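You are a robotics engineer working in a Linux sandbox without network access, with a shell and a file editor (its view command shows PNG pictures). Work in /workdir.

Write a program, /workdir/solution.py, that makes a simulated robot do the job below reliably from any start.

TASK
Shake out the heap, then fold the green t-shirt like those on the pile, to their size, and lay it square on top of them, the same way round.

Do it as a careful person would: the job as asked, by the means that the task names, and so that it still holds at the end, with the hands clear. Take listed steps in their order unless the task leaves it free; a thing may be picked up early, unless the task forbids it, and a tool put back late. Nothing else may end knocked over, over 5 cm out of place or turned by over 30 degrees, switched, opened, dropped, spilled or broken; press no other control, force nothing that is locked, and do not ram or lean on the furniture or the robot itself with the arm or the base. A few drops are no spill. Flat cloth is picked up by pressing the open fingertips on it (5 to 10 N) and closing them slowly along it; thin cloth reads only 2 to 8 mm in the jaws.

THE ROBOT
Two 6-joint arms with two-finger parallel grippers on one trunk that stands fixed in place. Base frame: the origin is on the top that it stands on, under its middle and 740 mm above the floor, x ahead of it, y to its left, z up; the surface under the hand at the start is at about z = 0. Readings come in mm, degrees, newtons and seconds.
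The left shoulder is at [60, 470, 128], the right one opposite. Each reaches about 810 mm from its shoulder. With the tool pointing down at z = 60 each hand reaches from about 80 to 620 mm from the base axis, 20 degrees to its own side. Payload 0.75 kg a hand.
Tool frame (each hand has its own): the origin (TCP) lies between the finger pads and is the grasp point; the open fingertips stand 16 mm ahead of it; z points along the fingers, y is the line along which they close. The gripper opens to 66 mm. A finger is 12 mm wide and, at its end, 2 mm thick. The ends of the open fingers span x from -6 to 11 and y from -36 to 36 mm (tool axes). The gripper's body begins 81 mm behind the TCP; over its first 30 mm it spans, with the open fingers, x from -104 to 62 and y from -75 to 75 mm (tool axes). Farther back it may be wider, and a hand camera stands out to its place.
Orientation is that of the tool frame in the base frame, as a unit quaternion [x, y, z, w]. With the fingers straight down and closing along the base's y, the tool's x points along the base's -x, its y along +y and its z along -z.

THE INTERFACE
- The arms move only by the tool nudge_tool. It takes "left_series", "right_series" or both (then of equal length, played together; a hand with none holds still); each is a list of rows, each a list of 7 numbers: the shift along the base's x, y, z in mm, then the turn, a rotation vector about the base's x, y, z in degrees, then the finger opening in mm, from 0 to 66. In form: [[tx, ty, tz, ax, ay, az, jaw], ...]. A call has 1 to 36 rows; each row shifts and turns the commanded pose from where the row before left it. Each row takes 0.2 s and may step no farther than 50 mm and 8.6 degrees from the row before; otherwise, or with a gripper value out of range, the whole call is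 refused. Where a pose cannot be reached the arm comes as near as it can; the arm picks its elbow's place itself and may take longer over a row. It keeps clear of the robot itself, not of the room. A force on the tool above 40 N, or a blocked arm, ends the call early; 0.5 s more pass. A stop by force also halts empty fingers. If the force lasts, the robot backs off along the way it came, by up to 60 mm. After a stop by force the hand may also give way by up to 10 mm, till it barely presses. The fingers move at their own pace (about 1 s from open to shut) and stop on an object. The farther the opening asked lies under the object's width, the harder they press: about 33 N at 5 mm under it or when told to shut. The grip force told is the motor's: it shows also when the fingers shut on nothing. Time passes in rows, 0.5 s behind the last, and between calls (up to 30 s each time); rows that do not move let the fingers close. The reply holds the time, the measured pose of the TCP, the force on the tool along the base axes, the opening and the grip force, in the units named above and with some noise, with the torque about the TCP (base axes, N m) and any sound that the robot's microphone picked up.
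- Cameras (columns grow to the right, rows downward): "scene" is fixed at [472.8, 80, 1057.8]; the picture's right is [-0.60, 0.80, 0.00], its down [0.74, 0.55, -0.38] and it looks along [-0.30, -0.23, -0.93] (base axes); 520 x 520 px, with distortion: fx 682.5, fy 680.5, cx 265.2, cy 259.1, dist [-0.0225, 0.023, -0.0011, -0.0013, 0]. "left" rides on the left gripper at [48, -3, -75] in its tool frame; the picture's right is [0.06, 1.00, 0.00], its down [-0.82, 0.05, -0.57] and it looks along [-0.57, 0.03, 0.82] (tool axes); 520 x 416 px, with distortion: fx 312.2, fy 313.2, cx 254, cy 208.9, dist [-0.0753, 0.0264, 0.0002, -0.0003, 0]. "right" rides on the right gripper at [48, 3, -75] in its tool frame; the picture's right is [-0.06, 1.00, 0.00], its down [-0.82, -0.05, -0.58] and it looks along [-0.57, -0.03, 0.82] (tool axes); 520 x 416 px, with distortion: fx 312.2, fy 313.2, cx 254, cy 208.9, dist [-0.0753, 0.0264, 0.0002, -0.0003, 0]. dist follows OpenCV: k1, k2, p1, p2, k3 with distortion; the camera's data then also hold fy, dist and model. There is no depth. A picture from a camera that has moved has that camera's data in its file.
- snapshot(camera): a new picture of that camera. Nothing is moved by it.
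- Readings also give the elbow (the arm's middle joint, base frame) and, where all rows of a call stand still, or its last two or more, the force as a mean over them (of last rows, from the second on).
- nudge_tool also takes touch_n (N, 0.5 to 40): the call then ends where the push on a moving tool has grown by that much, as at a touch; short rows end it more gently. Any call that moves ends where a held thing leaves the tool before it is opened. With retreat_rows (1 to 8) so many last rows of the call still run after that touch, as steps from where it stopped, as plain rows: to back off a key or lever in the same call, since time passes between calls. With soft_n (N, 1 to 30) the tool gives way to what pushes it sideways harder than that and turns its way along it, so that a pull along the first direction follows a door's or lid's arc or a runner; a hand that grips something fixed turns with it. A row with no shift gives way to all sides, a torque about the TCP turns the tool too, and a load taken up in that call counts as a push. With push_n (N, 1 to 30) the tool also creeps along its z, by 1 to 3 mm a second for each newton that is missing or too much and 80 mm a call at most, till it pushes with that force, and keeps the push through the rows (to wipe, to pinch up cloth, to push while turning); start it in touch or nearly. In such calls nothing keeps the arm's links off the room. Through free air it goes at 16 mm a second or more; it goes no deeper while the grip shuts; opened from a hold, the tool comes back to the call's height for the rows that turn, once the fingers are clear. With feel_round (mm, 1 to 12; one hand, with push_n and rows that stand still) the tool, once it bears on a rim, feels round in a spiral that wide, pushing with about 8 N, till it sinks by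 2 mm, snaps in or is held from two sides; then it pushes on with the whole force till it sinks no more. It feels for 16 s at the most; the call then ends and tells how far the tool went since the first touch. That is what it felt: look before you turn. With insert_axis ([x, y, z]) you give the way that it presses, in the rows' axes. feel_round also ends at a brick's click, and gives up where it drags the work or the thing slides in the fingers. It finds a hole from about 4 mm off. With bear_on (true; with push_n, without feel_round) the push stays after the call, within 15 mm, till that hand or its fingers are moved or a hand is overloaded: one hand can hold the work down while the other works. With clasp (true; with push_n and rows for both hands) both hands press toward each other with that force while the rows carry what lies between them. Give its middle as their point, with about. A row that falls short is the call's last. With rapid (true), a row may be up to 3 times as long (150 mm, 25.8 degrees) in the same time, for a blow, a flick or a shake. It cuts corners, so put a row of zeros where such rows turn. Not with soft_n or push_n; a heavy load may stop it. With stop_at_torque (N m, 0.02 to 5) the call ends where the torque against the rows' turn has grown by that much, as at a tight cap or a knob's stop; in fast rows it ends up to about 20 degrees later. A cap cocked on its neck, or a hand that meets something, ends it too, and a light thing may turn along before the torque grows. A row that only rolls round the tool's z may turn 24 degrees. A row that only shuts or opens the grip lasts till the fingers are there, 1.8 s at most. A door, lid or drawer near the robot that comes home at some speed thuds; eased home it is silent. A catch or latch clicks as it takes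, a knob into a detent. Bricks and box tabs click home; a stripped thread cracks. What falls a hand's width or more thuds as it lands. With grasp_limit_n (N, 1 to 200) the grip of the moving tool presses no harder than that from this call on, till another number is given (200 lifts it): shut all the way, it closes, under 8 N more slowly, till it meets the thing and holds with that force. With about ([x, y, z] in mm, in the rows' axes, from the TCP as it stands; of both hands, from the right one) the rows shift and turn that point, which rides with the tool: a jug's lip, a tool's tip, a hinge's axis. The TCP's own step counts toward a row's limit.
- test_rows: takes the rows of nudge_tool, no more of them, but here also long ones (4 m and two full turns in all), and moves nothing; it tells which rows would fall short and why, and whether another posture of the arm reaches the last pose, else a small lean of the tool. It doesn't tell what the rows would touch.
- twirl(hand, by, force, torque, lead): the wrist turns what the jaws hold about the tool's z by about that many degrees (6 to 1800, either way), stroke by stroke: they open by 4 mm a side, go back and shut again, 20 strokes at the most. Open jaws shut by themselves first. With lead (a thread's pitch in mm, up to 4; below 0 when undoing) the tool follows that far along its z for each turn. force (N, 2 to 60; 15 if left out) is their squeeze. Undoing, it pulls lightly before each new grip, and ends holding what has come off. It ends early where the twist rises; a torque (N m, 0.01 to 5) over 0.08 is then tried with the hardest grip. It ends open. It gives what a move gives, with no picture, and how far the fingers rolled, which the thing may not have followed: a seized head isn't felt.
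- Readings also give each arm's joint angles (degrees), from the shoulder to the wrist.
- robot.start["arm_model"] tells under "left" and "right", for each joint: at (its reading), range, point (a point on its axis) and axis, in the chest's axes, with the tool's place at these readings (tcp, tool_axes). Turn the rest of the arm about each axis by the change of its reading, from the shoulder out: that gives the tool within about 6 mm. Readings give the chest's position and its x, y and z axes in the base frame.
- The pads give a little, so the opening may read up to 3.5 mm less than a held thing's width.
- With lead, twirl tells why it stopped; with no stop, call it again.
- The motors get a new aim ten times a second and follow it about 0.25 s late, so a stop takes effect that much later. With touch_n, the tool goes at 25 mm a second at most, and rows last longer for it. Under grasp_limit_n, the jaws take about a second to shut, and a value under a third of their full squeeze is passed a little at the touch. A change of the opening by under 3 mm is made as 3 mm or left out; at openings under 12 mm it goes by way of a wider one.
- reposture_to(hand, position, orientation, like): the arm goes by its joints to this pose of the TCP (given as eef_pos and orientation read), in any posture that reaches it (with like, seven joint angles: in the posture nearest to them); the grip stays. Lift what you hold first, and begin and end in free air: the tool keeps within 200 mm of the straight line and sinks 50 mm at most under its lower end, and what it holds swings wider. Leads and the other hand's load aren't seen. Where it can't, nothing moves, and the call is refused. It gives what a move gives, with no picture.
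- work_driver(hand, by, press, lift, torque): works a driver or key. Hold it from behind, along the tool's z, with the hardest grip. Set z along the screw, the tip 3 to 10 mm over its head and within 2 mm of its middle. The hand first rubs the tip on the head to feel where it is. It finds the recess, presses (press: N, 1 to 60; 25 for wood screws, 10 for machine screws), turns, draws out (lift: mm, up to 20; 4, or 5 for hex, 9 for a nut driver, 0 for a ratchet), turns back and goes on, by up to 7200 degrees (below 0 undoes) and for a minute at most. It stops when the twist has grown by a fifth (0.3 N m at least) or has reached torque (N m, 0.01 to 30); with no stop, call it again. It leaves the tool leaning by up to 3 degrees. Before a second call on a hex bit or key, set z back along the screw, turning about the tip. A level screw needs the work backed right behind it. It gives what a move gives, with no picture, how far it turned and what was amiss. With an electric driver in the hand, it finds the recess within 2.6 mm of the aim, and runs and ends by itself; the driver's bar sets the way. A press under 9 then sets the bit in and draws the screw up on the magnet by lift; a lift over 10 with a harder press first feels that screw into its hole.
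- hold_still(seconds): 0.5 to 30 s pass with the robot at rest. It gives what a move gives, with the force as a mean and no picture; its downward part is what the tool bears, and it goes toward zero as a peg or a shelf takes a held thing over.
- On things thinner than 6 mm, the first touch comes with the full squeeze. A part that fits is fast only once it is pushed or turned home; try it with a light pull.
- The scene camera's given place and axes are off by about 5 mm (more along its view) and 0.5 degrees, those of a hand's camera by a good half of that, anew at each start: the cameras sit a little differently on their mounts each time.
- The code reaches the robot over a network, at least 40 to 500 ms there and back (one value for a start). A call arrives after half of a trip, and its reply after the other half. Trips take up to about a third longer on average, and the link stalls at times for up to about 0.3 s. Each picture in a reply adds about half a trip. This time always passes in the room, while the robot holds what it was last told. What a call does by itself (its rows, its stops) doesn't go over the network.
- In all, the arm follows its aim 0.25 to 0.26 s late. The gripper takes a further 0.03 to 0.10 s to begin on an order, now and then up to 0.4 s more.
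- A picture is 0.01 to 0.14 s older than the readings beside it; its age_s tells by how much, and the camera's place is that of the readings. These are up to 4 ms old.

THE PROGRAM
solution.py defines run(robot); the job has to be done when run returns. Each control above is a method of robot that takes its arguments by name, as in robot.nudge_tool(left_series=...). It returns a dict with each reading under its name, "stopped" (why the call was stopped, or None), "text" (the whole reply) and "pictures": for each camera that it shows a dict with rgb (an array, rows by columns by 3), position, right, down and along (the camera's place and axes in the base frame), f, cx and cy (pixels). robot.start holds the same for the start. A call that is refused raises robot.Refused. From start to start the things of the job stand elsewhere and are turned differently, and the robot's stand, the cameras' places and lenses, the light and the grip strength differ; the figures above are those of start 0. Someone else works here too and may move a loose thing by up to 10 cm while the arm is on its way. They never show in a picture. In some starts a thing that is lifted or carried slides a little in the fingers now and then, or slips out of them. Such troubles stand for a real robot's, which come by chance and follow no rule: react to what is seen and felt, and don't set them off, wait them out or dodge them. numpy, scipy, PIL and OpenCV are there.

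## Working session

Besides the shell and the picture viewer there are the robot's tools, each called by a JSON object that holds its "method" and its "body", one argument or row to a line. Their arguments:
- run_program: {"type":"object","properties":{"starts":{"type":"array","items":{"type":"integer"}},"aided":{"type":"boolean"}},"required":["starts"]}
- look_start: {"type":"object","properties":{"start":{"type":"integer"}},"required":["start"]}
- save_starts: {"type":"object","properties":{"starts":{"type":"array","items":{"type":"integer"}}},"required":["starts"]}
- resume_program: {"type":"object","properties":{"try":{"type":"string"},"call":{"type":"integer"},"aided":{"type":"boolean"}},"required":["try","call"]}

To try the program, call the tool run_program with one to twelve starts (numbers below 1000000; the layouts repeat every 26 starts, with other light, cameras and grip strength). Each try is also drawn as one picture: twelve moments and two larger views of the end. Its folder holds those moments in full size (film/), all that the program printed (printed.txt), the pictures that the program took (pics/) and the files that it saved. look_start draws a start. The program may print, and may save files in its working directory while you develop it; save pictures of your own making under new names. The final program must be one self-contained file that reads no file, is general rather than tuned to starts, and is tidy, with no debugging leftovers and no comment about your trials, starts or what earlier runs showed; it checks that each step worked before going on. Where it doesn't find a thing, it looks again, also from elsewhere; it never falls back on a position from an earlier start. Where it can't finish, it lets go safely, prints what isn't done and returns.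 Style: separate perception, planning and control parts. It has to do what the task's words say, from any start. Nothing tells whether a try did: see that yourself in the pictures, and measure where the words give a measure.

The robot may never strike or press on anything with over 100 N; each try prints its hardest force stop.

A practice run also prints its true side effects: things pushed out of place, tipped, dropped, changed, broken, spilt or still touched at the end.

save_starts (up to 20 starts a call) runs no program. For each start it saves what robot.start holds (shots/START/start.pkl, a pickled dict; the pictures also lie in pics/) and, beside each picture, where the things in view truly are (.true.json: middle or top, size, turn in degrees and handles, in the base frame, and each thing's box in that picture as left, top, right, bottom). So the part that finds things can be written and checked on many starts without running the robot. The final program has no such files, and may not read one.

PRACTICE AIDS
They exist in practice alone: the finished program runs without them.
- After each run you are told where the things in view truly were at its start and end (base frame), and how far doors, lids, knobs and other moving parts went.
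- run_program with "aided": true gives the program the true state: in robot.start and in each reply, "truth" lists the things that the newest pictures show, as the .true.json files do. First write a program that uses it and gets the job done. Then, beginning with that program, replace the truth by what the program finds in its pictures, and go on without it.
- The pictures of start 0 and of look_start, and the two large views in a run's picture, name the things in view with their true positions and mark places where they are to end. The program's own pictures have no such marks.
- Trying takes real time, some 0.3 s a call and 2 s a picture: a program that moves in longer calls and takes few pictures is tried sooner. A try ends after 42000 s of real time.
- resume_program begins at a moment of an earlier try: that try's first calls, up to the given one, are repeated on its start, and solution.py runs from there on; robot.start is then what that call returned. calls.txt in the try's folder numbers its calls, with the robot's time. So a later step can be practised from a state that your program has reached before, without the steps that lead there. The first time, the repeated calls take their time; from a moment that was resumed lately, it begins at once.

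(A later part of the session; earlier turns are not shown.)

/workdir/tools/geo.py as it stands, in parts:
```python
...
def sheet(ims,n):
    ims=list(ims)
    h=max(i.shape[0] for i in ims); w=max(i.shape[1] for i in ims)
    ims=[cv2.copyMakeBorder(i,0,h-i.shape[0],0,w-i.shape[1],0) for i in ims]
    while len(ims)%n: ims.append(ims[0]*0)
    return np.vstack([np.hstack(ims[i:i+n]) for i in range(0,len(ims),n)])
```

View /workdir/view/a.png

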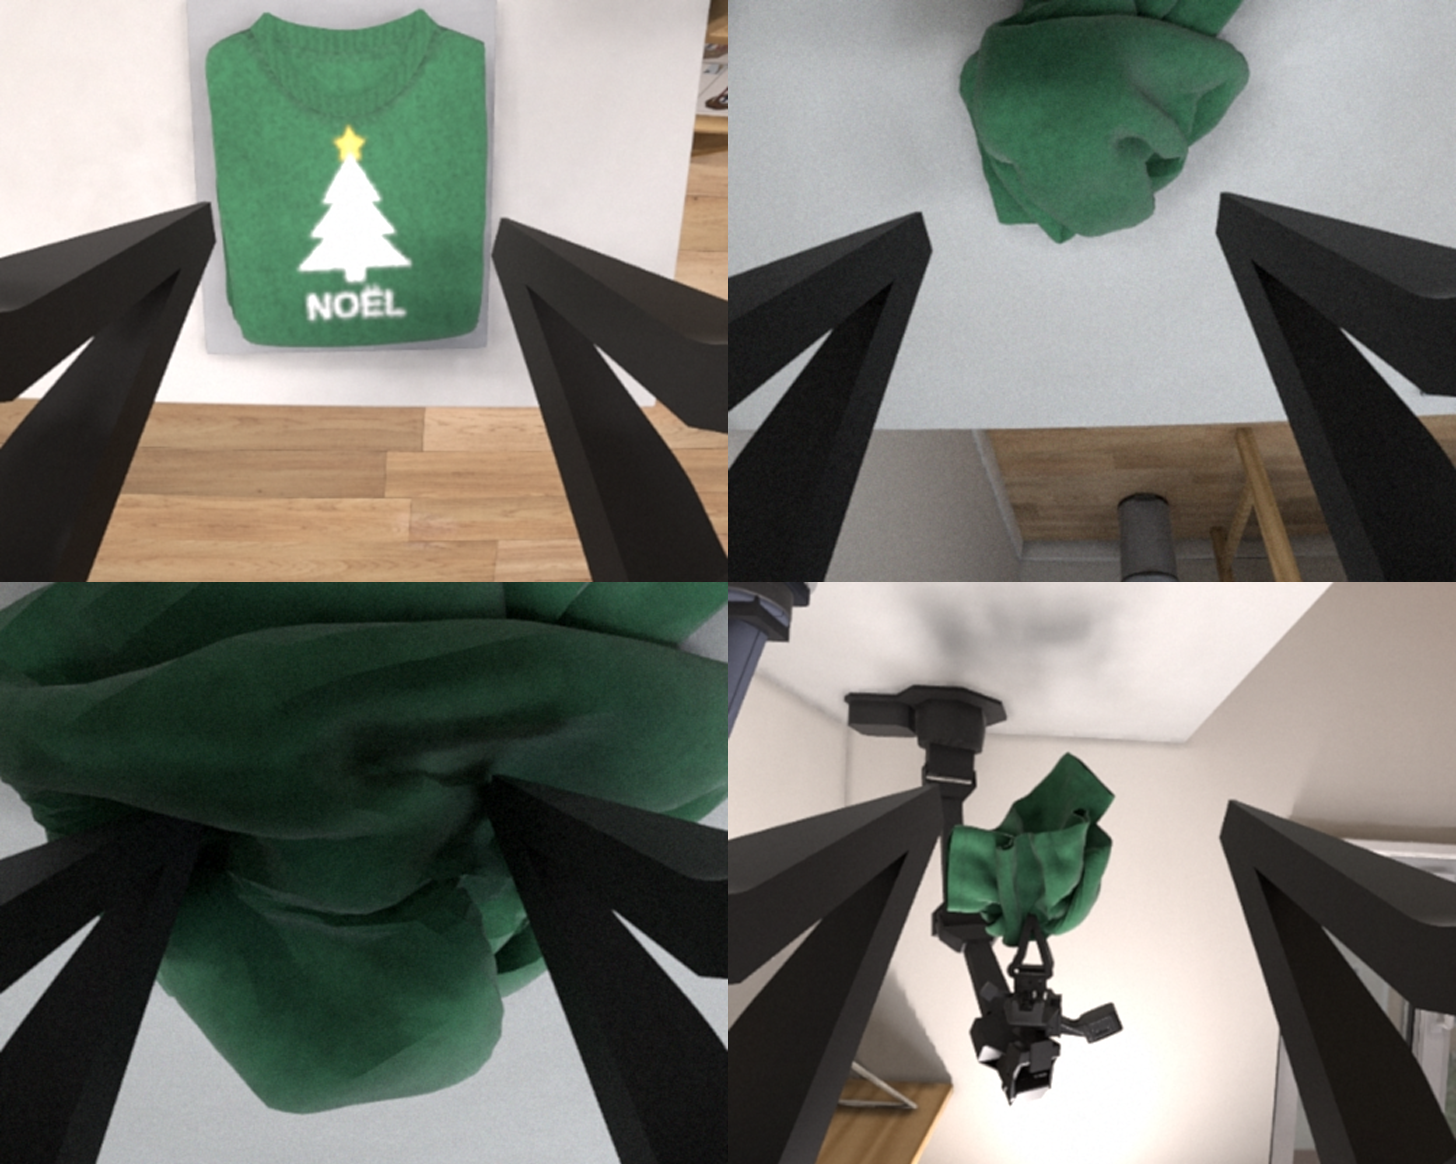

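```bash
cd /workdir; cat > exp/lib1.py <<'E'
import numpy as np, cv2, time, json, pickle
from scipy.spatial.transform import Rotation as Rot, Slerp
H=('left','right')
SH={'left':np.array([60.,470,128]),'right':np.array([60.,-470,128])}
def Rz(d): return Rot.from_euler('z',d,degrees=True).as_matrix()
def Ry(d): return Rot.from_euler('y',d,degrees=True).as_matrix()
def Rx(d): return Rot.from_euler('x',d,degrees=True).as_matrix()
def tool(yaw,tilt=0,roll=0): return Rz(yaw)@Ry(180-tilt)@Rz(roll)
def bearing(h,p): return np.degrees(np.arctan2(p[1]-SH[h][1],p[0]-SH[h][0]))
def ik(h,p,R):
    W=np.asarray(p)-200*R[:,2]-SH[h]; r=np.hypot(W[0],W[1]); d=np.linalg.norm(W)
    if d>604 or d<100: return None
    psi=np.degrees(np.arctan2(W[1],W[0]))
    a=np.degrees(np.arctan2(r,W[2])-np.arccos((305.9**2+d*d-300**2)/(2*305.9*d)))
    f=np.degrees(np.arctan2(r,W[2])+np.arccos((300**2+d*d-305.9**2)/(2*300*d)))
    q2=a-11.25; q4=f-q2
    M=(Rz(psi)@Ry(f)).T@R
    q6=np.degrees(np.arccos(np.clip(M[2,2],-1,1))); q5=np.degrees(np.arctan2(M[1,2],M[0,2])); q7=np.degrees(np.arctan2(M[2,1],-M[2,0]))
    s=1 if h=='right' else -1
    return np.array([s*psi,q2,q4,s*q5,q6,s*q7])
def ok(h,p,R,m=3):
    q=ik(h,p,R)
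    return q is not None and q[1]<70-m and q[2]>20 and q[2]<178-m and 8<q[4]<126-m and abs(q[3])<150 and abs(q[5])<170
def mintilt(h,p,yaw=None,roll=0,t0=0):
    for t in range(t0,120,3):
        R=tool(bearing(h,p) if yaw is None else yaw,t,roll)
        if ok(h,p,R): return R
    raise Exception('unreachable %s %s'%(h,p))
class Bot:
    def __init__(s,robot):
        s.r=robot; s.last=robot.start
        s.jaw={h:robot.start[h+'_grip_width'] for h in H}
        s.jaw={h:(66 if v>60 else 0 if robot.start[h+'_finger_force']>5 else v) for h,v in s.jaw.items()}
        s.cmd={h:s.pose(h) for h in H}; s.t0=time.time()
    def pose(s,h):
        return np.array(s.last[h+'_eef_pos'],float),Rot.from_quat(s.last[h+'_orientation']).as_matrix()
    def tee(s):
        return [t for t in s.last['truth'] if t['name']=='green t-shirt'][0]
    def show(s,tag='',hands=H):
        l=s.last
        I=lambda v:np.round(np.array(v)).astype(int).tolist()
        o='%s t%.1f w%.0f %s'%(tag,l['clock'],time.time()-s.t0,l['stopped'] or '')
        for h in hands:
            o+=' | %s %s c%s F%s w%.1f'%(h[0],I(l[h+'_eef_pos']),I(s.cmd[h][0]),I(l[h+'_ft_force']),l[h+'_grip_width'])
        print(o)
        for ln in l['text'].split('\n'):
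            if ':' not in ln or not any(k in ln.split(':')[0] for k in('clock','eef','orient','ft_','grip_w','finger_f','joint','elbow','chest')):
                if ln!='taken': print('     !',ln[:200])
        for t in l.get('truth',[]) or []:
            if t.get('name')=='green t-shirt': print('     tee',I(t['own_corners']),I(t['neck']),t['lies_open'],'top',t['top_z'])
    def rows(s,rows,**kw):
        s.last=s.r.nudge_tool(**{h+'_series':[[float(v) for v in x] for x in r] for h,r in rows.items()},**kw)
        for h,r in rows.items():
            p,R=s.cmd[h]
            for x in r:
                p=p+np.array(x[:3]); R=Rot.from_rotvec(x[3:6],degrees=True).as_matrix()@R
            s.cmd[h]=(p,R); s.jaw[h]=r[-1][6]
            if s.last['stopped'] or 'push_n' in kw: s.cmd[h]=s.pose(h)
        return s.last
    def path(s,pts,step=45,turn=8,**kw):
        cur=dict(s.cmd); hs=[h for h in H if any(h in t for t in pts)]; jaw=dict(s.jaw); rows={h:[] for h in hs}
        for tg in pts:
            n=tg.get('n',1);D={}
            for h in hs:
                t=tg.get(h,cur[h]); p0,R0=cur[h]; p=np.array(t[0],float); R=t[1] if len(t)>1 and t[1] is not None else R0
                j=t[2] if len(t)>2 else jaw[h]
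                d=p-p0; w=Rot.from_matrix(R@R0.T).as_rotvec(degrees=True); D[h]=(d,w,j); cur[h]=(p,R)
                n=max(n,int(np.ceil(np.linalg.norm(d)/tg.get('step',step))),int(np.ceil(np.linalg.norm(w)/turn)))
            for h,(d,w,j) in D.items():
                rows[h]+=[list(d/n)+list(w/n)+[jaw[h]+(j-jaw[h])*(i+1)/n] for i in range(n)]; jaw[h]=j
        N=len(rows[hs[0]])
        for i in range(0,N,36):
            s.rows({h:rows[h][i:i+36] for h in hs},**kw)
            if s.last['stopped']: break
        return s.last
    def go(s,step=45,turn=8,n=1,**tg):
        kw={k:tg.pop(k) for k in list(tg) if k not in H}
        return s.path([dict(tg,n=n)],step,turn,**kw)
    def snap(s,c):
        r=s.r.snapshot(camera=c); s.last=r; return r['pictures'][c]
E
cat > exp/e2.py <<'E'
def run(robot):
    b=Bot(robot); print('wall',time.time()%10000); b.show('start')
    t=b.tee(); c=np.array(t['centre']); S=sorted([np.array(p) for p in t['own_corners'][2:]],key=lambda p:-p[1])
    h='right' if c[1]<0 else 'left'
    p=max(S,key=lambda p:np.hypot(p[0],p[1])); u=c-p; u[2]=0; u/=np.linalg.norm(u)
    g=p+u*12
    a=np.degrees(np.arctan2(u[1],u[0])); br=bearing(h,g)
    yaw=br+(a-br+90)%180-90
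    R=tool(yaw)
    b.go(**{h:([c[0],c[1],230],tool(bearing(h,c),25))}); b.snap(h)
    b.go(**{h:([g[0],g[1],110],R,40)}); b.snap(h)
    b.go(**{h:([g[0],g[1],28],R,40)}); b.show('pre',[h])
    b.rows({h:[[0,0,0,0,0,0,40]]*5},push_n=7); b.show('press',[h]); b.snap(h)
    b.rows({h:[[0,0,0,0,0,0,j] for j in (32,24,16,8,0,0)]},push_n=7); b.show('shut',[h]); b.snap(h)
    sg=1 if h=='left' else -1
    top=np.array([280,sg*80,640.])
    b.path([{h:([g[0],g[1],150],R)},{h:(top,mintilt(h,top,t0=75))}]); b.show('up',[h])
    o='left' if h=='right' else 'right'
    b.go(**{o:([280,-sg*330,330],tool(sg*90,55))}); b.snap(o); b.snap('scene'); b.show('look')
    print('wall',time.time()%10000)
E
cat exp/lib1.py exp/e2.py > solution.py; python3 -c "
exec(open('solution.py').read())
print(ik('left',[293.6,301.2,302.6],Rz(-90)@Ry(-55)@tool(0)), ik('right',[255.3,-143.6,375.3],tool(0)))
for z in (500,600,640,700):
  for y in (-200,-80,0,80):
    p=[280,y,z]
    try: R=mintilt('right',p); print(p,np.degrees(np.arccos(-R[2,2])).round(),ik('right',p,R).round())
    except Exception as e: print(e)
"
```

```text
[  1.21872284 -23.74865471 115.53183745  55.03241202  87.97919395
 -90.76231906] [ 5.91059935e+01  1.49805870e+01  3.98261654e+01 -7.36793245e-15
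  1.25193248e+02  5.91059935e+01]
[280, -200, 500] 30.0 [ 51.   5.  28.   0. 117.  -0.]
[280, -80, 500] 45.0 [61. 10. 30. -0. 95.  0.]
[280, 0, 500] 57.0 [65. 14. 32. -0. 76. -0.]
[280, 80, 500] 69.0 [68. 24. 26. -0. 61.  0.]
[280, -200, 600] 60.0 [51. -3. 30.  0. 94.  0.]
[280, -80, 600] 69.0 [61.  9. 22.  0. 80.  0.]
[280, 0, 600] 81.0 [65. 12. 31. -0. 57.  0.]
[280, 80, 600] 96.0 [68. 21. 29.  0. 34. -0.]
[280, -200, 640] 72.0 [51. -7. 33.  0. 82. -0.]
[280, -80, 640] 81.0 [61.  4. 30. -0. 65.  0.]
[280, 0, 640] 90.0 [65. 15. 22.  0. 53.  0.]
[280, 80, 640] 108.0 [68. 26. 21. -0. 25. -0.]
[280, -200, 700] 87.0 [51. -4. 26. -0. 71.  0.]
[280, -80, 700] 99.0 [61.  3. 32. -0. 46.  0.]
[280, 0, 700] 111.0 [65. 15. 26.  0. 28.  0.]
unreachable right [280, 80, 700]
```

{"method": "run_program", "body": {
  "starts": [25,17,7],
  "aided": true
}}

```text
start 25: the program crashed; ended at 23 s after 13 calls; force stops 0; side effects: tee is still touched; picture: runs/005_start25/film.png
truly, at the start (base frame, mm): green t-shirt middle [190.0, -146.0, 32.0], its own corners (two of the hem, then the upper outer ends) [[266.0, -122.0, 1.0], [198.0, -147.0, 1.0], [119.0, -62.0, 1.0], [262.0, -207.0, 1.0]], the middle of its top edge [103.0, -144.0, 5.0], 21% lying open; folded green t-shirt middle [372.0, 315.0, 39.0], turned 95.0 degrees; folded green t-shirt middle [360.0, 308.0, 18.0], turned 92.0 degrees; pile board middle [367.0, 310.0, 4.0], turned 94.0 degrees
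truly, at the end (base frame, mm): green t-shirt middle [301.0, -42.0, 443.0], its own corners (two of the hem, then the upper outer ends) [[248.0, -65.0, 369.0], [348.0, -19.0, 222.0], [302.0, -49.0, 255.0], [287.0, -60.0, 604.0]], the middle of its top edge [234.0, -34.0, 456.0], 12% lying open; folded green t-shirt middle [372.0, 315.0, 39.0], turned 95.0 degrees; folded green t-shirt middle [360.0, 308.0, 18.0], turned 92.0 degrees; pile board middle [367.0, 310.0, 4.0], turned 94.0 degrees
wall 4920.44997549057
start t0.0 w0  | l [395, 469, 269] c[395, 469, 269] F[0, 0, -1] w66.0 | r [318, -336, 277] c[318, -336, 277] F[0, 0, 0] w66.0
     tee [[266, -122, 1], [198, -147, 1], [119, -62, 1], [262, -207, 1]] [103, -144, 5] 0.21 top 111.0
pre t6.5 w7  | r [252, -200, 33] c[253, -199, 28] F[-1, 1, 1] w39.6
     tee [[266, -122, 1], [198, -147, 1], [119, -62, 1], [262, -207, 1]] [103, -144, 5] 0.21 top 111.0
press t8.1 w20  | r [253, -199, 21] c[253, -199, 21] F[0, 1, 12] w38.9
     ! right_mean force: [0.18, 0.69, 4.48]
     tee [[266, -122, 1], [198, -147, 1], [119, -62, 1], [262, -206, 1]] [103, -144, 5] 0.2 top 108.0
shut t15.6 w216  | r [254, -198, 21] c[254, -198, 21] F[1, 1, 9] w6.7
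     ! right_mean force: [0.75, 0.99, 8.82]
     tee [[266, -123, 1], [198, -147, 1], [119, -62, 1], [260, -212, 1]] [103, -144, 5] 0.2 top 108.0
up t19.9 w261  | r [283, -76, 629] c[280, -80, 640] F[-2, -6, -11] w3.6
     tee [[247, -54, 368], [359, -11, 223], [306, -37, 254], [287, -60, 603]] [238, -20, 455] 0.13 top 644.0
Traceback (most recent call last):
  File "solution.py", line 99, in run
    b.go(**{o:([280,-sg*330,330],tool(sg*90,55))}); b.snap(o); b.snap('scene'); b.show('look')
                                                                                ~~~~~~^^^^^^^^
  File "solution.py", line 42, in show
    o='%s t%.1f w%.0f %s'%(tag,l['clock'],time.time()-s.t0,l['stopped'] or '')
                               ~^^^^^^^^^
KeyError: 'clock'

start 17: the program crashed; ended at 26 s after 13 calls; force stops 0; side effects: tee is still touched; picture: runs/005_start17/film.png
truly, at the start (base frame, mm): green t-shirt middle [220.0, -133.0, 32.0], its own corners (two of the hem, then the upper outer ends) [[295.0, -107.0, 1.0], [228.0, -134.0, 1.0], [146.0, -51.0, 1.0], [294.0, -192.0, 1.0]], the middle of its top edge [134.0, -134.0, 5.0], 20% lying open; folded green t-shirt middle [302.0, 280.0, 39.0], turned 87.0 degrees; folded green t-shirt middle [292.0, 281.0, 18.0], turned 85.0 degrees; pile board middle [296.0, 275.0, 4.0], turned 86.0 degrees
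truly, at the end (base frame, mm): green t-shirt middle [293.0, -38.0, 449.0], its own corners (two of the hem, then the upper outer ends) [[271.0, -89.0, 371.0], [312.0, 4.0, 231.0], [301.0, -45.0, 262.0], [296.0, -62.0, 594.0]], the middle of its top edge [221.0, -45.0, 464.0], 12% lying open; folded green t-shirt middle [302.0, 280.0, 39.0], turned 87.0 degrees; folded green t-shirt middle [292.0, 281.0, 18.0], turned 85.0 degrees; pile board middle [296.0, 275.0, 4.0], turned 86.0 degrees
wall 4920.56800699234
start t0.0 w0  | l [395, 468, 265] c[395, 468, 265] F[0, 1, 0] w65.9 | r [288, -380, 271] c[288, -380, 271] F[1, 1, 0] w65.9
     tee [[295, -107, 1], [228, -134, 1], [146, -51, 1], [294, -192, 1]] [134, -134, 5] 0.2 top 111.0
pre t7.9 w7  | r [283, -185, 30] c[285, -185, 28] F[1, 0, 1] w38.9
     tee [[295, -107, 1], [228, -134, 1], [146, -51, 1], [294, -192, 1]] [134, -134, 5] 0.2 top 111.0
press t9.6 w22  | r [284, -184, 21] c[284, -184, 21] F[-1, -1, 12] w38.9
     ! right_mean force: [-0.28, 0.62, 6.17]
     tee [[295, -107, 1], [228, -134, 1], [146, -51, 1], [295, -190, 1]] [134, -134, 5] 0.2 top 110.0
shut t17.6 w115  | r [284, -184, 21] c[284, -184, 21] F[0, 0, 9] w6.8
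     ! right_mean force: [0.37, 0.43, 9.03]
     tee [[296, -108, 1], [228, -134, 1], [146, -51, 1], [294, -197, 1]] [134, -134, 5] 0.19 top 109.0
up t22.1 w159  | r [284, -75, 628] c[280, -80, 640] F[-3, -5, -10] w4.0
     tee [[270, -82, 369], [324, 9, 231], [306, -37, 261], [295, -61, 592]] [222, -36, 461] 0.13 top 639.0
Traceback (most recent call last):
  File "solution.py", line 99, in run
    b.go(**{o:([280,-sg*330,330],tool(sg*90,55))}); b.snap(o); b.snap('scene'); b.show('look')
                                                                                ~~~~~~^^^^^^^^
  File "solution.py", line 42, in show
    o='%s t%.1f w%.0f %s'%(tag,l['clock'],time.time()-s.t0,l['stopped'] or '')
                               ~^^^^^^^^^
KeyError: 'clock'

start 7: the program crashed; ended at 24 s after 13 calls; force stops 0; side effects: tee is still touched; picture: runs/005_start7/film.png
truly, at the start (base frame, mm): green t-shirt middle [193.0, 193.0, 32.0], its own corners (two of the hem, then the upper outer ends) [[126.0, 152.0, 1.0], [186.0, 193.0, 1.0], [284.0, 130.0, 1.0], [109.0, 235.0, 1.0]], the middle of its top edge [278.0, 213.0, 5.0], 20% lying open; folded green t-shirt middle [202.0, -261.0, 39.0], turned -96.0 degrees; folded green t-shirt middle [212.0, -261.0, 18.0], turned -98.0 degrees; pile board middle [208.0, -257.0, 4.0], turned -97.0 degrees; advent wreath leaflet middle [470.0, -788.0, 93.0], turned -83.0 degrees
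truly, at the end (base frame, mm): green t-shirt middle [294.0, 73.0, 381.0], its own corners (two of the hem, then the upper outer ends) [[351.0, 37.0, 169.0], [370.0, 90.0, 325.0], [291.0, 69.0, 643.0], [292.0, 115.0, 179.0]], the middle of its top edge [254.0, 14.0, 402.0], 9% lying open; folded green t-shirt middle [202.0, -261.0, 39.0], turned -96.0 degrees; folded green t-shirt middle [212.0, -261.0, 18.0], turned -98.0 degrees; pile board middle [208.0, -257.0, 4.0], turned -97.0 degrees
wall 4920.343410491943
start t0.0 w0  | l [287, 339, 263] c[287, 339, 263] F[0, 0, 0] w66.0 | r [395, -467, 203] c[395, -467, 203] F[0, -1, 0] w66.0
     tee [[126, 152, 1], [186, 193, 1], [284, 130, 1], [109, 235, 1]] [278, 213, 5] 0.2 top 111.0
pre t6.2 w6  | l [272, 136, 31] c[274, 137, 28] F[2, -2, 2] w40.5
     tee [[126, 152, 1], [186, 193, 1], [284, 130, 1], [109, 235, 1]] [278, 213, 5] 0.2 top 111.0
press t8.5 w23  | l [273, 135, 18] c[273, 135, 18] F[-1, 1, 10] w39.5
     ! right_mean force: [1.04, -0.42, 0.53]
     tee [[126, 152, 1], [186, 193, 1], [283, 127, 1], [109, 235, 1]] [279, 212, 5] 0.2 top 110.0
shut t16.2 w100  | l [274, 135, 18] c[274, 135, 18] F[0, 0, 8] w7.3
     ! right_mean force: [1.22, -0.43, 0.67]
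     tee [[126, 152, 2], [187, 192, 1], [285, 128, 9], [109, 235, 1]] [279, 212, 5] 0.2 top 109.0
up t20.1 w134  | l [284, 76, 631] c[280, 80, 640] F[-2, 4, -10] w4.4
     tee [[289, -37, 177], [296, 162, 334], [291, 69, 642], [281, 115, 178]] [197, 49, 412] 0.13 top 653.0
Traceback (most recent call last):
  File "solution.py", line 99, in run
    b.go(**{o:([280,-sg*330,330],tool(sg*90,55))}); b.snap(o); b.snap('scene'); b.show('look')
                                                                                ~~~~~~^^^^^^^^
  File "solution.py", line 42, in show
    o='%s t%.1f w%.0f %s'%(tag,l['clock'],time.time()-s.t0,l['stopped'] or '')
                               ~^^^^^^^^^
KeyError: 'clock'
```

```bash
cd /workdir; cat > tools/pics.py <<'E'
import sys,glob
from geo import *
n=int(sys.argv[1]); sc=float(sys.argv[2]); ims=[]
for a in sys.argv[3:]:
    for f in sorted(glob.glob('/workdir/runs/'+a)):
        im=cv2.resize(cv2.imread(f),None,fx=sc,fy=sc,interpolation=cv2.INTER_AREA if sc<1 else cv2.INTER_CUBIC)
        cv2.putText(im,f.split('/')[3][4:]+' '+f.split('/')[-1][:-4],(3,14),0,0.45,(0,0,255),1); ims.append(im)
cv2.imwrite('/workdir/view/a.png',sheet(ims,n))
E
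python3 tools/pics.py 5 0.7 '005_start*/pics/0[01][1-9]*t.png' '005_start*/pics/010*t.png'; ls runs/005_start25/pics
```

```text
000_left.json
000_left.png
000_right.json
000_right.png
000_scene.json
000_scene.png
002_right.json
002_right.png
005_right.json
005_right.png
008_right.json
008_right.png
011_right.json
011_right.png
015_left.json
015_left.png
016_scene.json
016_scene.png
```

View /workdir/view/a.png

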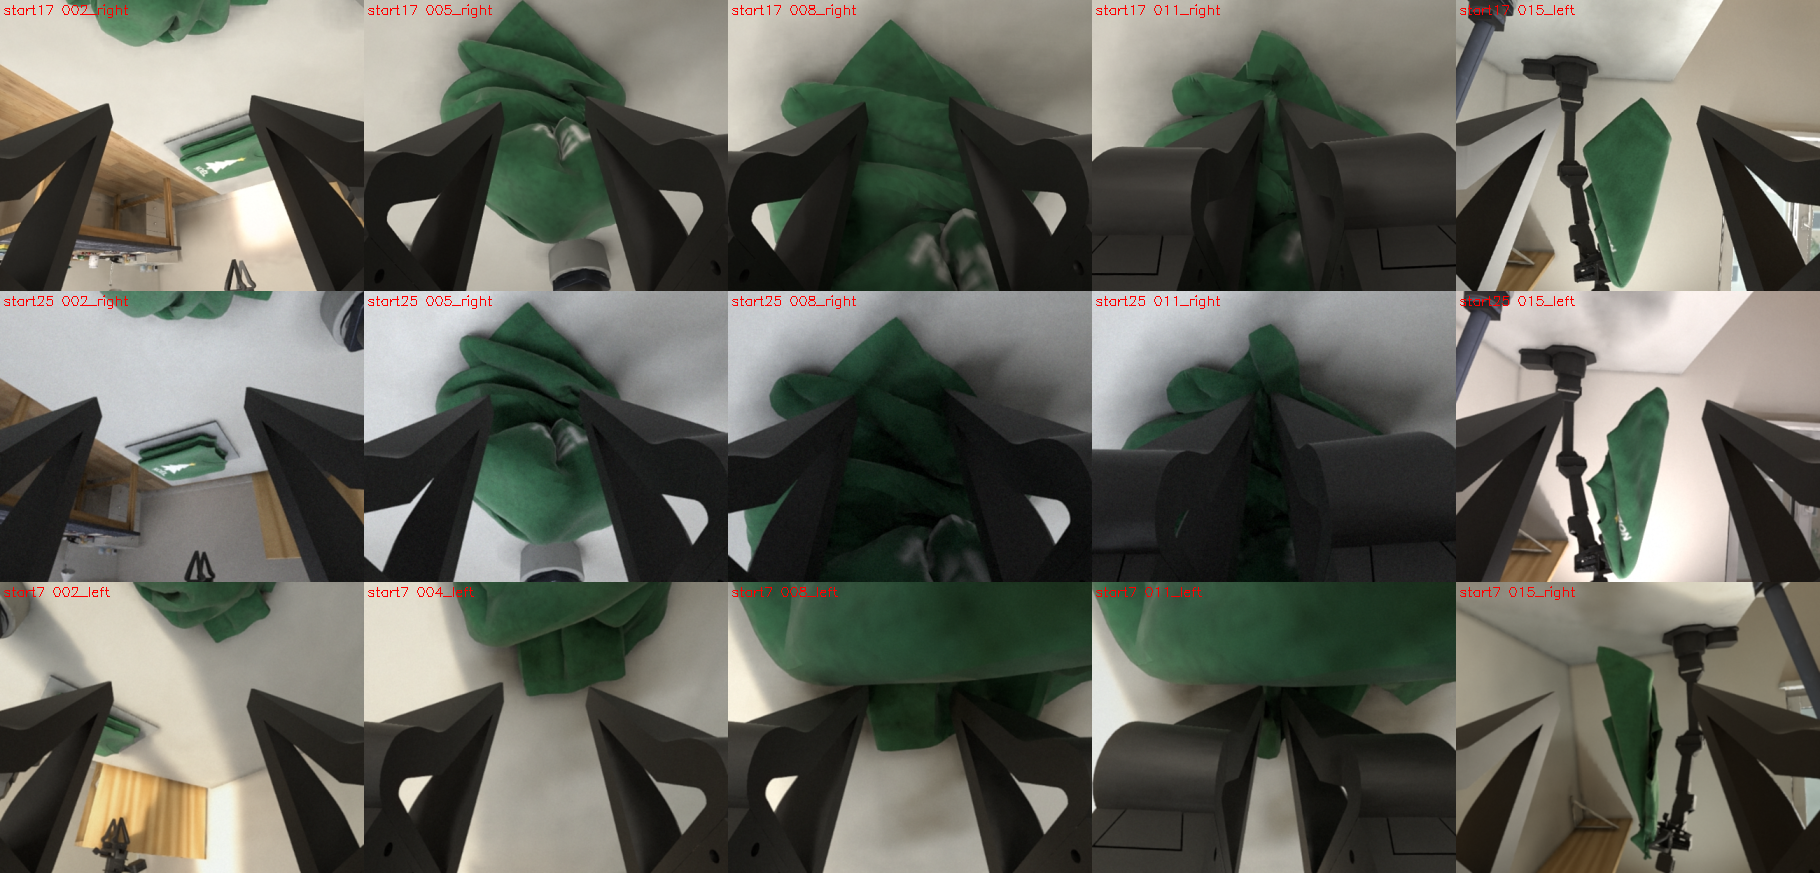

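```bash
cd /workdir; python3 - <<'E'
s=open('exp/lib1.py').read()
s=s.replace("r=s.r.snapshot(camera=c); s.last=r; return r['pictures'][c]","r=s.r.snapshot(camera=c); return r['pictures'][c]")
s+='''
def pinch_R(h,g,u,roll_only=False):
    """tool whose closing line is square to u (horizontal)"""
    a=np.degrees(np.arctan2(u[1],u[0])); br=bearing(h,g)
    d=(a-br+90)%180-90
    for t in range(0,56,3):
        for dd in (d,d*.75,d*.5,d*.25,0):
            R=tool(br+dd,t)
            if ok(h,[g[0],g[1],16],R) and ok(h,[g[0],g[1],90],R) and (t>20 or dd==d): return R
    raise Exception('no pinch %s %s'%(h,g))
def pinch(b,G,jaw=36,z0=30,n=7):
    """G: hand -> (fingertip xy, R)"""
    T={h:np.array([g[0],g[1],0.])-16*R[:,2]+[0,0,z0-16] for h,(g,R) in G.items()}
    b.path([{h:(T[h]+[0,0,80],G[h][1],jaw) for h in G},{h:(T[h],G[h][1],jaw) for h in G}]); b.show('pre',list(G))
    b.rows({h:[[0,0,0,0,0,0,jaw]]*3 for h in G},push_n=n); b.show('press',list(G))
    b.rows({h:[[0,0,0,0,0,0,0]] for h in G},push_n=n); b.show('shut',list(G))
'''
open('exp/lib1.py','w').write(s)
E
cat > exp/e3.py <<'E'
def run(robot):
    b=Bot(robot); print('wall',time.time()%10000)
    t=b.tee(); c=np.array(t['centre']); S=sorted([np.array(p) for p in t['own_corners'][2:]],key=lambda p:-p[1])
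    G={}
    for h,p in zip(H,S):
        u=c-p; u[2]=0; u/=np.linalg.norm(u); g=p+u*12; G[h]=(g,pinch_R(h,g,u))
    b.go(**{h:([g[0]+(SH[h][0]-g[0])*.15,g[1]+(SH[h][1]-g[1])*.15,220],R) for h,(g,R) in G.items()})
    pinch(b,G)
    yc=-110 if c[1]<0 else 110
    def both(x,z,w,t): return {'left':([x,yc+w/2,z],tool(-70,t)),'right':([x,yc-w/2,z],tool(70,t))}
    b.path([{h:(b.cmd[h][0]+[0,0,120],) for h in H},both(260,470,300,60),both(260,470,410,60)]); b.show('up'); b.snap('scene')
    b.path([both(260,390,400,60),dict(both(260,390,400,60)),both(260,470,410,60),dict(both(260,470,410,60))]*2,step=140,rapid=True); b.show('shaken'); b.snap('scene'); b.snap('left')
    b.path([both(110,420,410,50),both(130,300,410,45),both(280,140,410,40),both(420,40,410,35)]); b.show('laid'); b.snap('scene')
    b.rows({h:[[0,0,0,0,0,0,30]] for h in H})
    b.path([{h:(b.cmd[h][0]+[0,0,80],) for h in H},{'left':([300,400,300],tool(0),66),'right':([300,-440,300],tool(0),66)}]); b.show('done'); b.snap('scene')
    print('wall',time.time()%10000)
E
cat exp/lib1.py exp/e3.py > solution.py; python3 - <<'E'
import json
for s in range(26):
    for c in ['scene','left','right']:
        T=[t for t in json.load(open(f'/workdir/shots/{s}/pics/000_{c}.true.json'))['things'] if t['name']=='green t-shirt']
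        if T: break
    t=T[0]; import numpy as np
    c=np.array(t['centre']); n=np.array(t['neck'])-c; a=np.arctan2(n[1],n[0]); R=np.array([[np.cos(a),np.sin(a)],[-np.sin(a),np.cos(a)]])
    print(s,c[:2],round(np.degrees(a)),[(R@(np.array(p)-c)[:2]).round().tolist() for p in t['own_corners']], t['own_corners'][2:])
E
```

```text
0 [ 253. -191.] 175 [[-75.0, -25.0], [-7.0, 2.0], [74.0, -83.0], [-73.0, 60.0]] [[187.0, -102.0, 1.0], [320.0, -257.0, 1.0]]
1 [160.  97.] -24 [[-75.0, -25.0], [-7.0, 1.0], [74.0, -82.0], [-73.0, 59.0]] [[193.0, -8.0, 1.0], [118.0, 181.0, 1.0]]
2 [ 137. -160.] 171 [[-76.0, -26.0], [-8.0, 2.0], [72.0, -82.0], [-74.0, 60.0]] [[79.0, -67.0, 1.0], [200.0, -231.0, 1.0]]
3 [ 308. -178.] 162 [[-75.0, -25.0], [-8.0, 2.0], [72.0, -82.0], [-73.0, 60.0]] [[265.0, -77.0, 1.0], [358.0, -258.0, 1.0]]
4 [176. -69.] 138 [[-74.0, -26.0], [-8.0, 1.0], [75.0, -82.0], [-74.0, 59.0]] [[175.0, 42.0, 1.0], [192.0, -162.0, 1.0]]
5 [ 268. -141.] 137 [[-76.0, -24.0], [-8.0, 2.0], [73.0, -82.0], [-72.0, 61.0]] [[271.0, -31.0, 1.0], [279.0, -235.0, 1.0]]
6 [ 230. -170.] 157 [[-75.0, -25.0], [-8.0, 2.0], [73.0, -82.0], [-73.0, 60.0]] [[195.0, -66.0, 1.0], [274.0, -254.0, 1.0]]
7 [193. 193.] 13 [[-75.0, -25.0], [-7.0, 2.0], [74.0, -82.0], [-72.0, 60.0]] [[284.0, 130.0, 1.0], [109.0, 235.0, 1.0]]
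8 [215. 146.] -11 [[-75.0, -24.0], [-6.0, 2.0], [73.0, -82.0], [-72.0, 60.0]] [[271.0, 51.0, 1.0], [156.0, 219.0, 1.0]]
9 [  86. -184.] 166 [[-75.0, -25.0], [-7.0, 1.0], [74.0, -83.0], [-73.0, 60.0]] [[34.0, -86.0, 1.0], [142.0, -260.0, 1.0]]
10 [233. -76.] 152 [[-76.0, -25.0], [-8.0, 2.0], [73.0, -83.0], [-73.0, 60.0]] [[207.0, 31.0, 1.0], [270.0, -163.0, 1.0]]
11 [201. -49.] 174 [[-75.0, -26.0], [-7.0, 1.0], [74.0, -82.0], [-74.0, 60.0]] [[136.0, 40.0, 1.0], [268.0, -116.0, 1.0]]
12 [187. -74.] 163 [[-75.0, -25.0], [-7.0, 2.0], [73.0, -83.0], [-72.0, 60.0]] [[142.0, 27.0, 1.0], [238.0, -153.0, 1.0]]
13 [239. -58.] 156 [[-75.0, -24.0], [-8.0, 2.0], [74.0, -82.0], [-73.0, 60.0]] [[206.0, 47.0, 1.0], [280.0, -143.0, 1.0]]
14 [ 297. -177.] 141 [[-75.0, -25.0], [-8.0, 1.0], [74.0, -82.0], [-74.0, 60.0]] [[292.0, -67.0, 1.0], [316.0, -270.0, 1.0]]
15 [270. 158.] 15 [[-75.0, -24.0], [-7.0, 2.0], [73.0, -83.0], [-72.0, 60.0]] [[362.0, 96.0, 1.0], [185.0, 198.0, 1.0]]
16 [183. -42.] 155 [[-76.0, -25.0], [-8.0, 2.0], [73.0, -82.0], [-74.0, 60.0]] [[152.0, 63.0, 1.0], [224.0, -128.0, 1.0]]
17 [ 220. -133.] -179 [[-75.0, -25.0], [-8.0, 1.0], [73.0, -83.0], [-73.0, 60.0]] [[146.0, -51.0, 1.0], [294.0, -192.0, 1.0]]
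18 [220. -56.] 144 [[-76.0, -25.0], [-8.0, 2.0], [74.0, -82.0], [-73.0, 59.0]] [[209.0, 54.0, 1.0], [244.0, -147.0, 1.0]]
19 [187. 160.] 3 [[-75.0, -25.0], [-8.0, 2.0], [73.0, -82.0], [-73.0, 60.0]] [[264.0, 81.0, 1.0], [111.0, 217.0, 1.0]]
20 [ 199. -159.] 164 [[-75.0, -25.0], [-8.0, 2.0], [73.0, -82.0], [-73.0, 60.0]] [[152.0, -60.0, 1.0], [252.0, -237.0, 1.0]]
21 [171. 190.] -9 [[-75.0, -24.0], [-7.0, 2.0], [73.0, -82.0], [-73.0, 61.0]] [[230.0, 97.0, 1.0], [109.0, 262.0, 1.0]]
22 [ 232. -160.] 163 [[-75.0, -24.0], [-7.0, 2.0], [74.0, -82.0], [-72.0, 61.0]] [[185.0, -60.0, 1.0], [284.0, -239.0, 1.0]]
23 [ 210. -136.] 158 [[-75.0, -24.0], [-7.0, 2.0], [73.0, -83.0], [-72.0, 61.0]] [[174.0, -32.0, 1.0], [254.0, -220.0, 1.0]]
24 [ 128. -160.] 152 [[-75.0, -24.0], [-7.0, 2.0], [73.0, -82.0], [-73.0, 60.0]] [[102.0, -53.0, 1.0], [164.0, -247.0, 1.0]]
25 [ 190. -146.] 179 [[-75.0, -26.0], [-8.0, 1.0], [73.0, -82.0], [-73.0, 59.0]] [[119.0, -62.0, 1.0], [262.0, -207.0, 1.0]]
```

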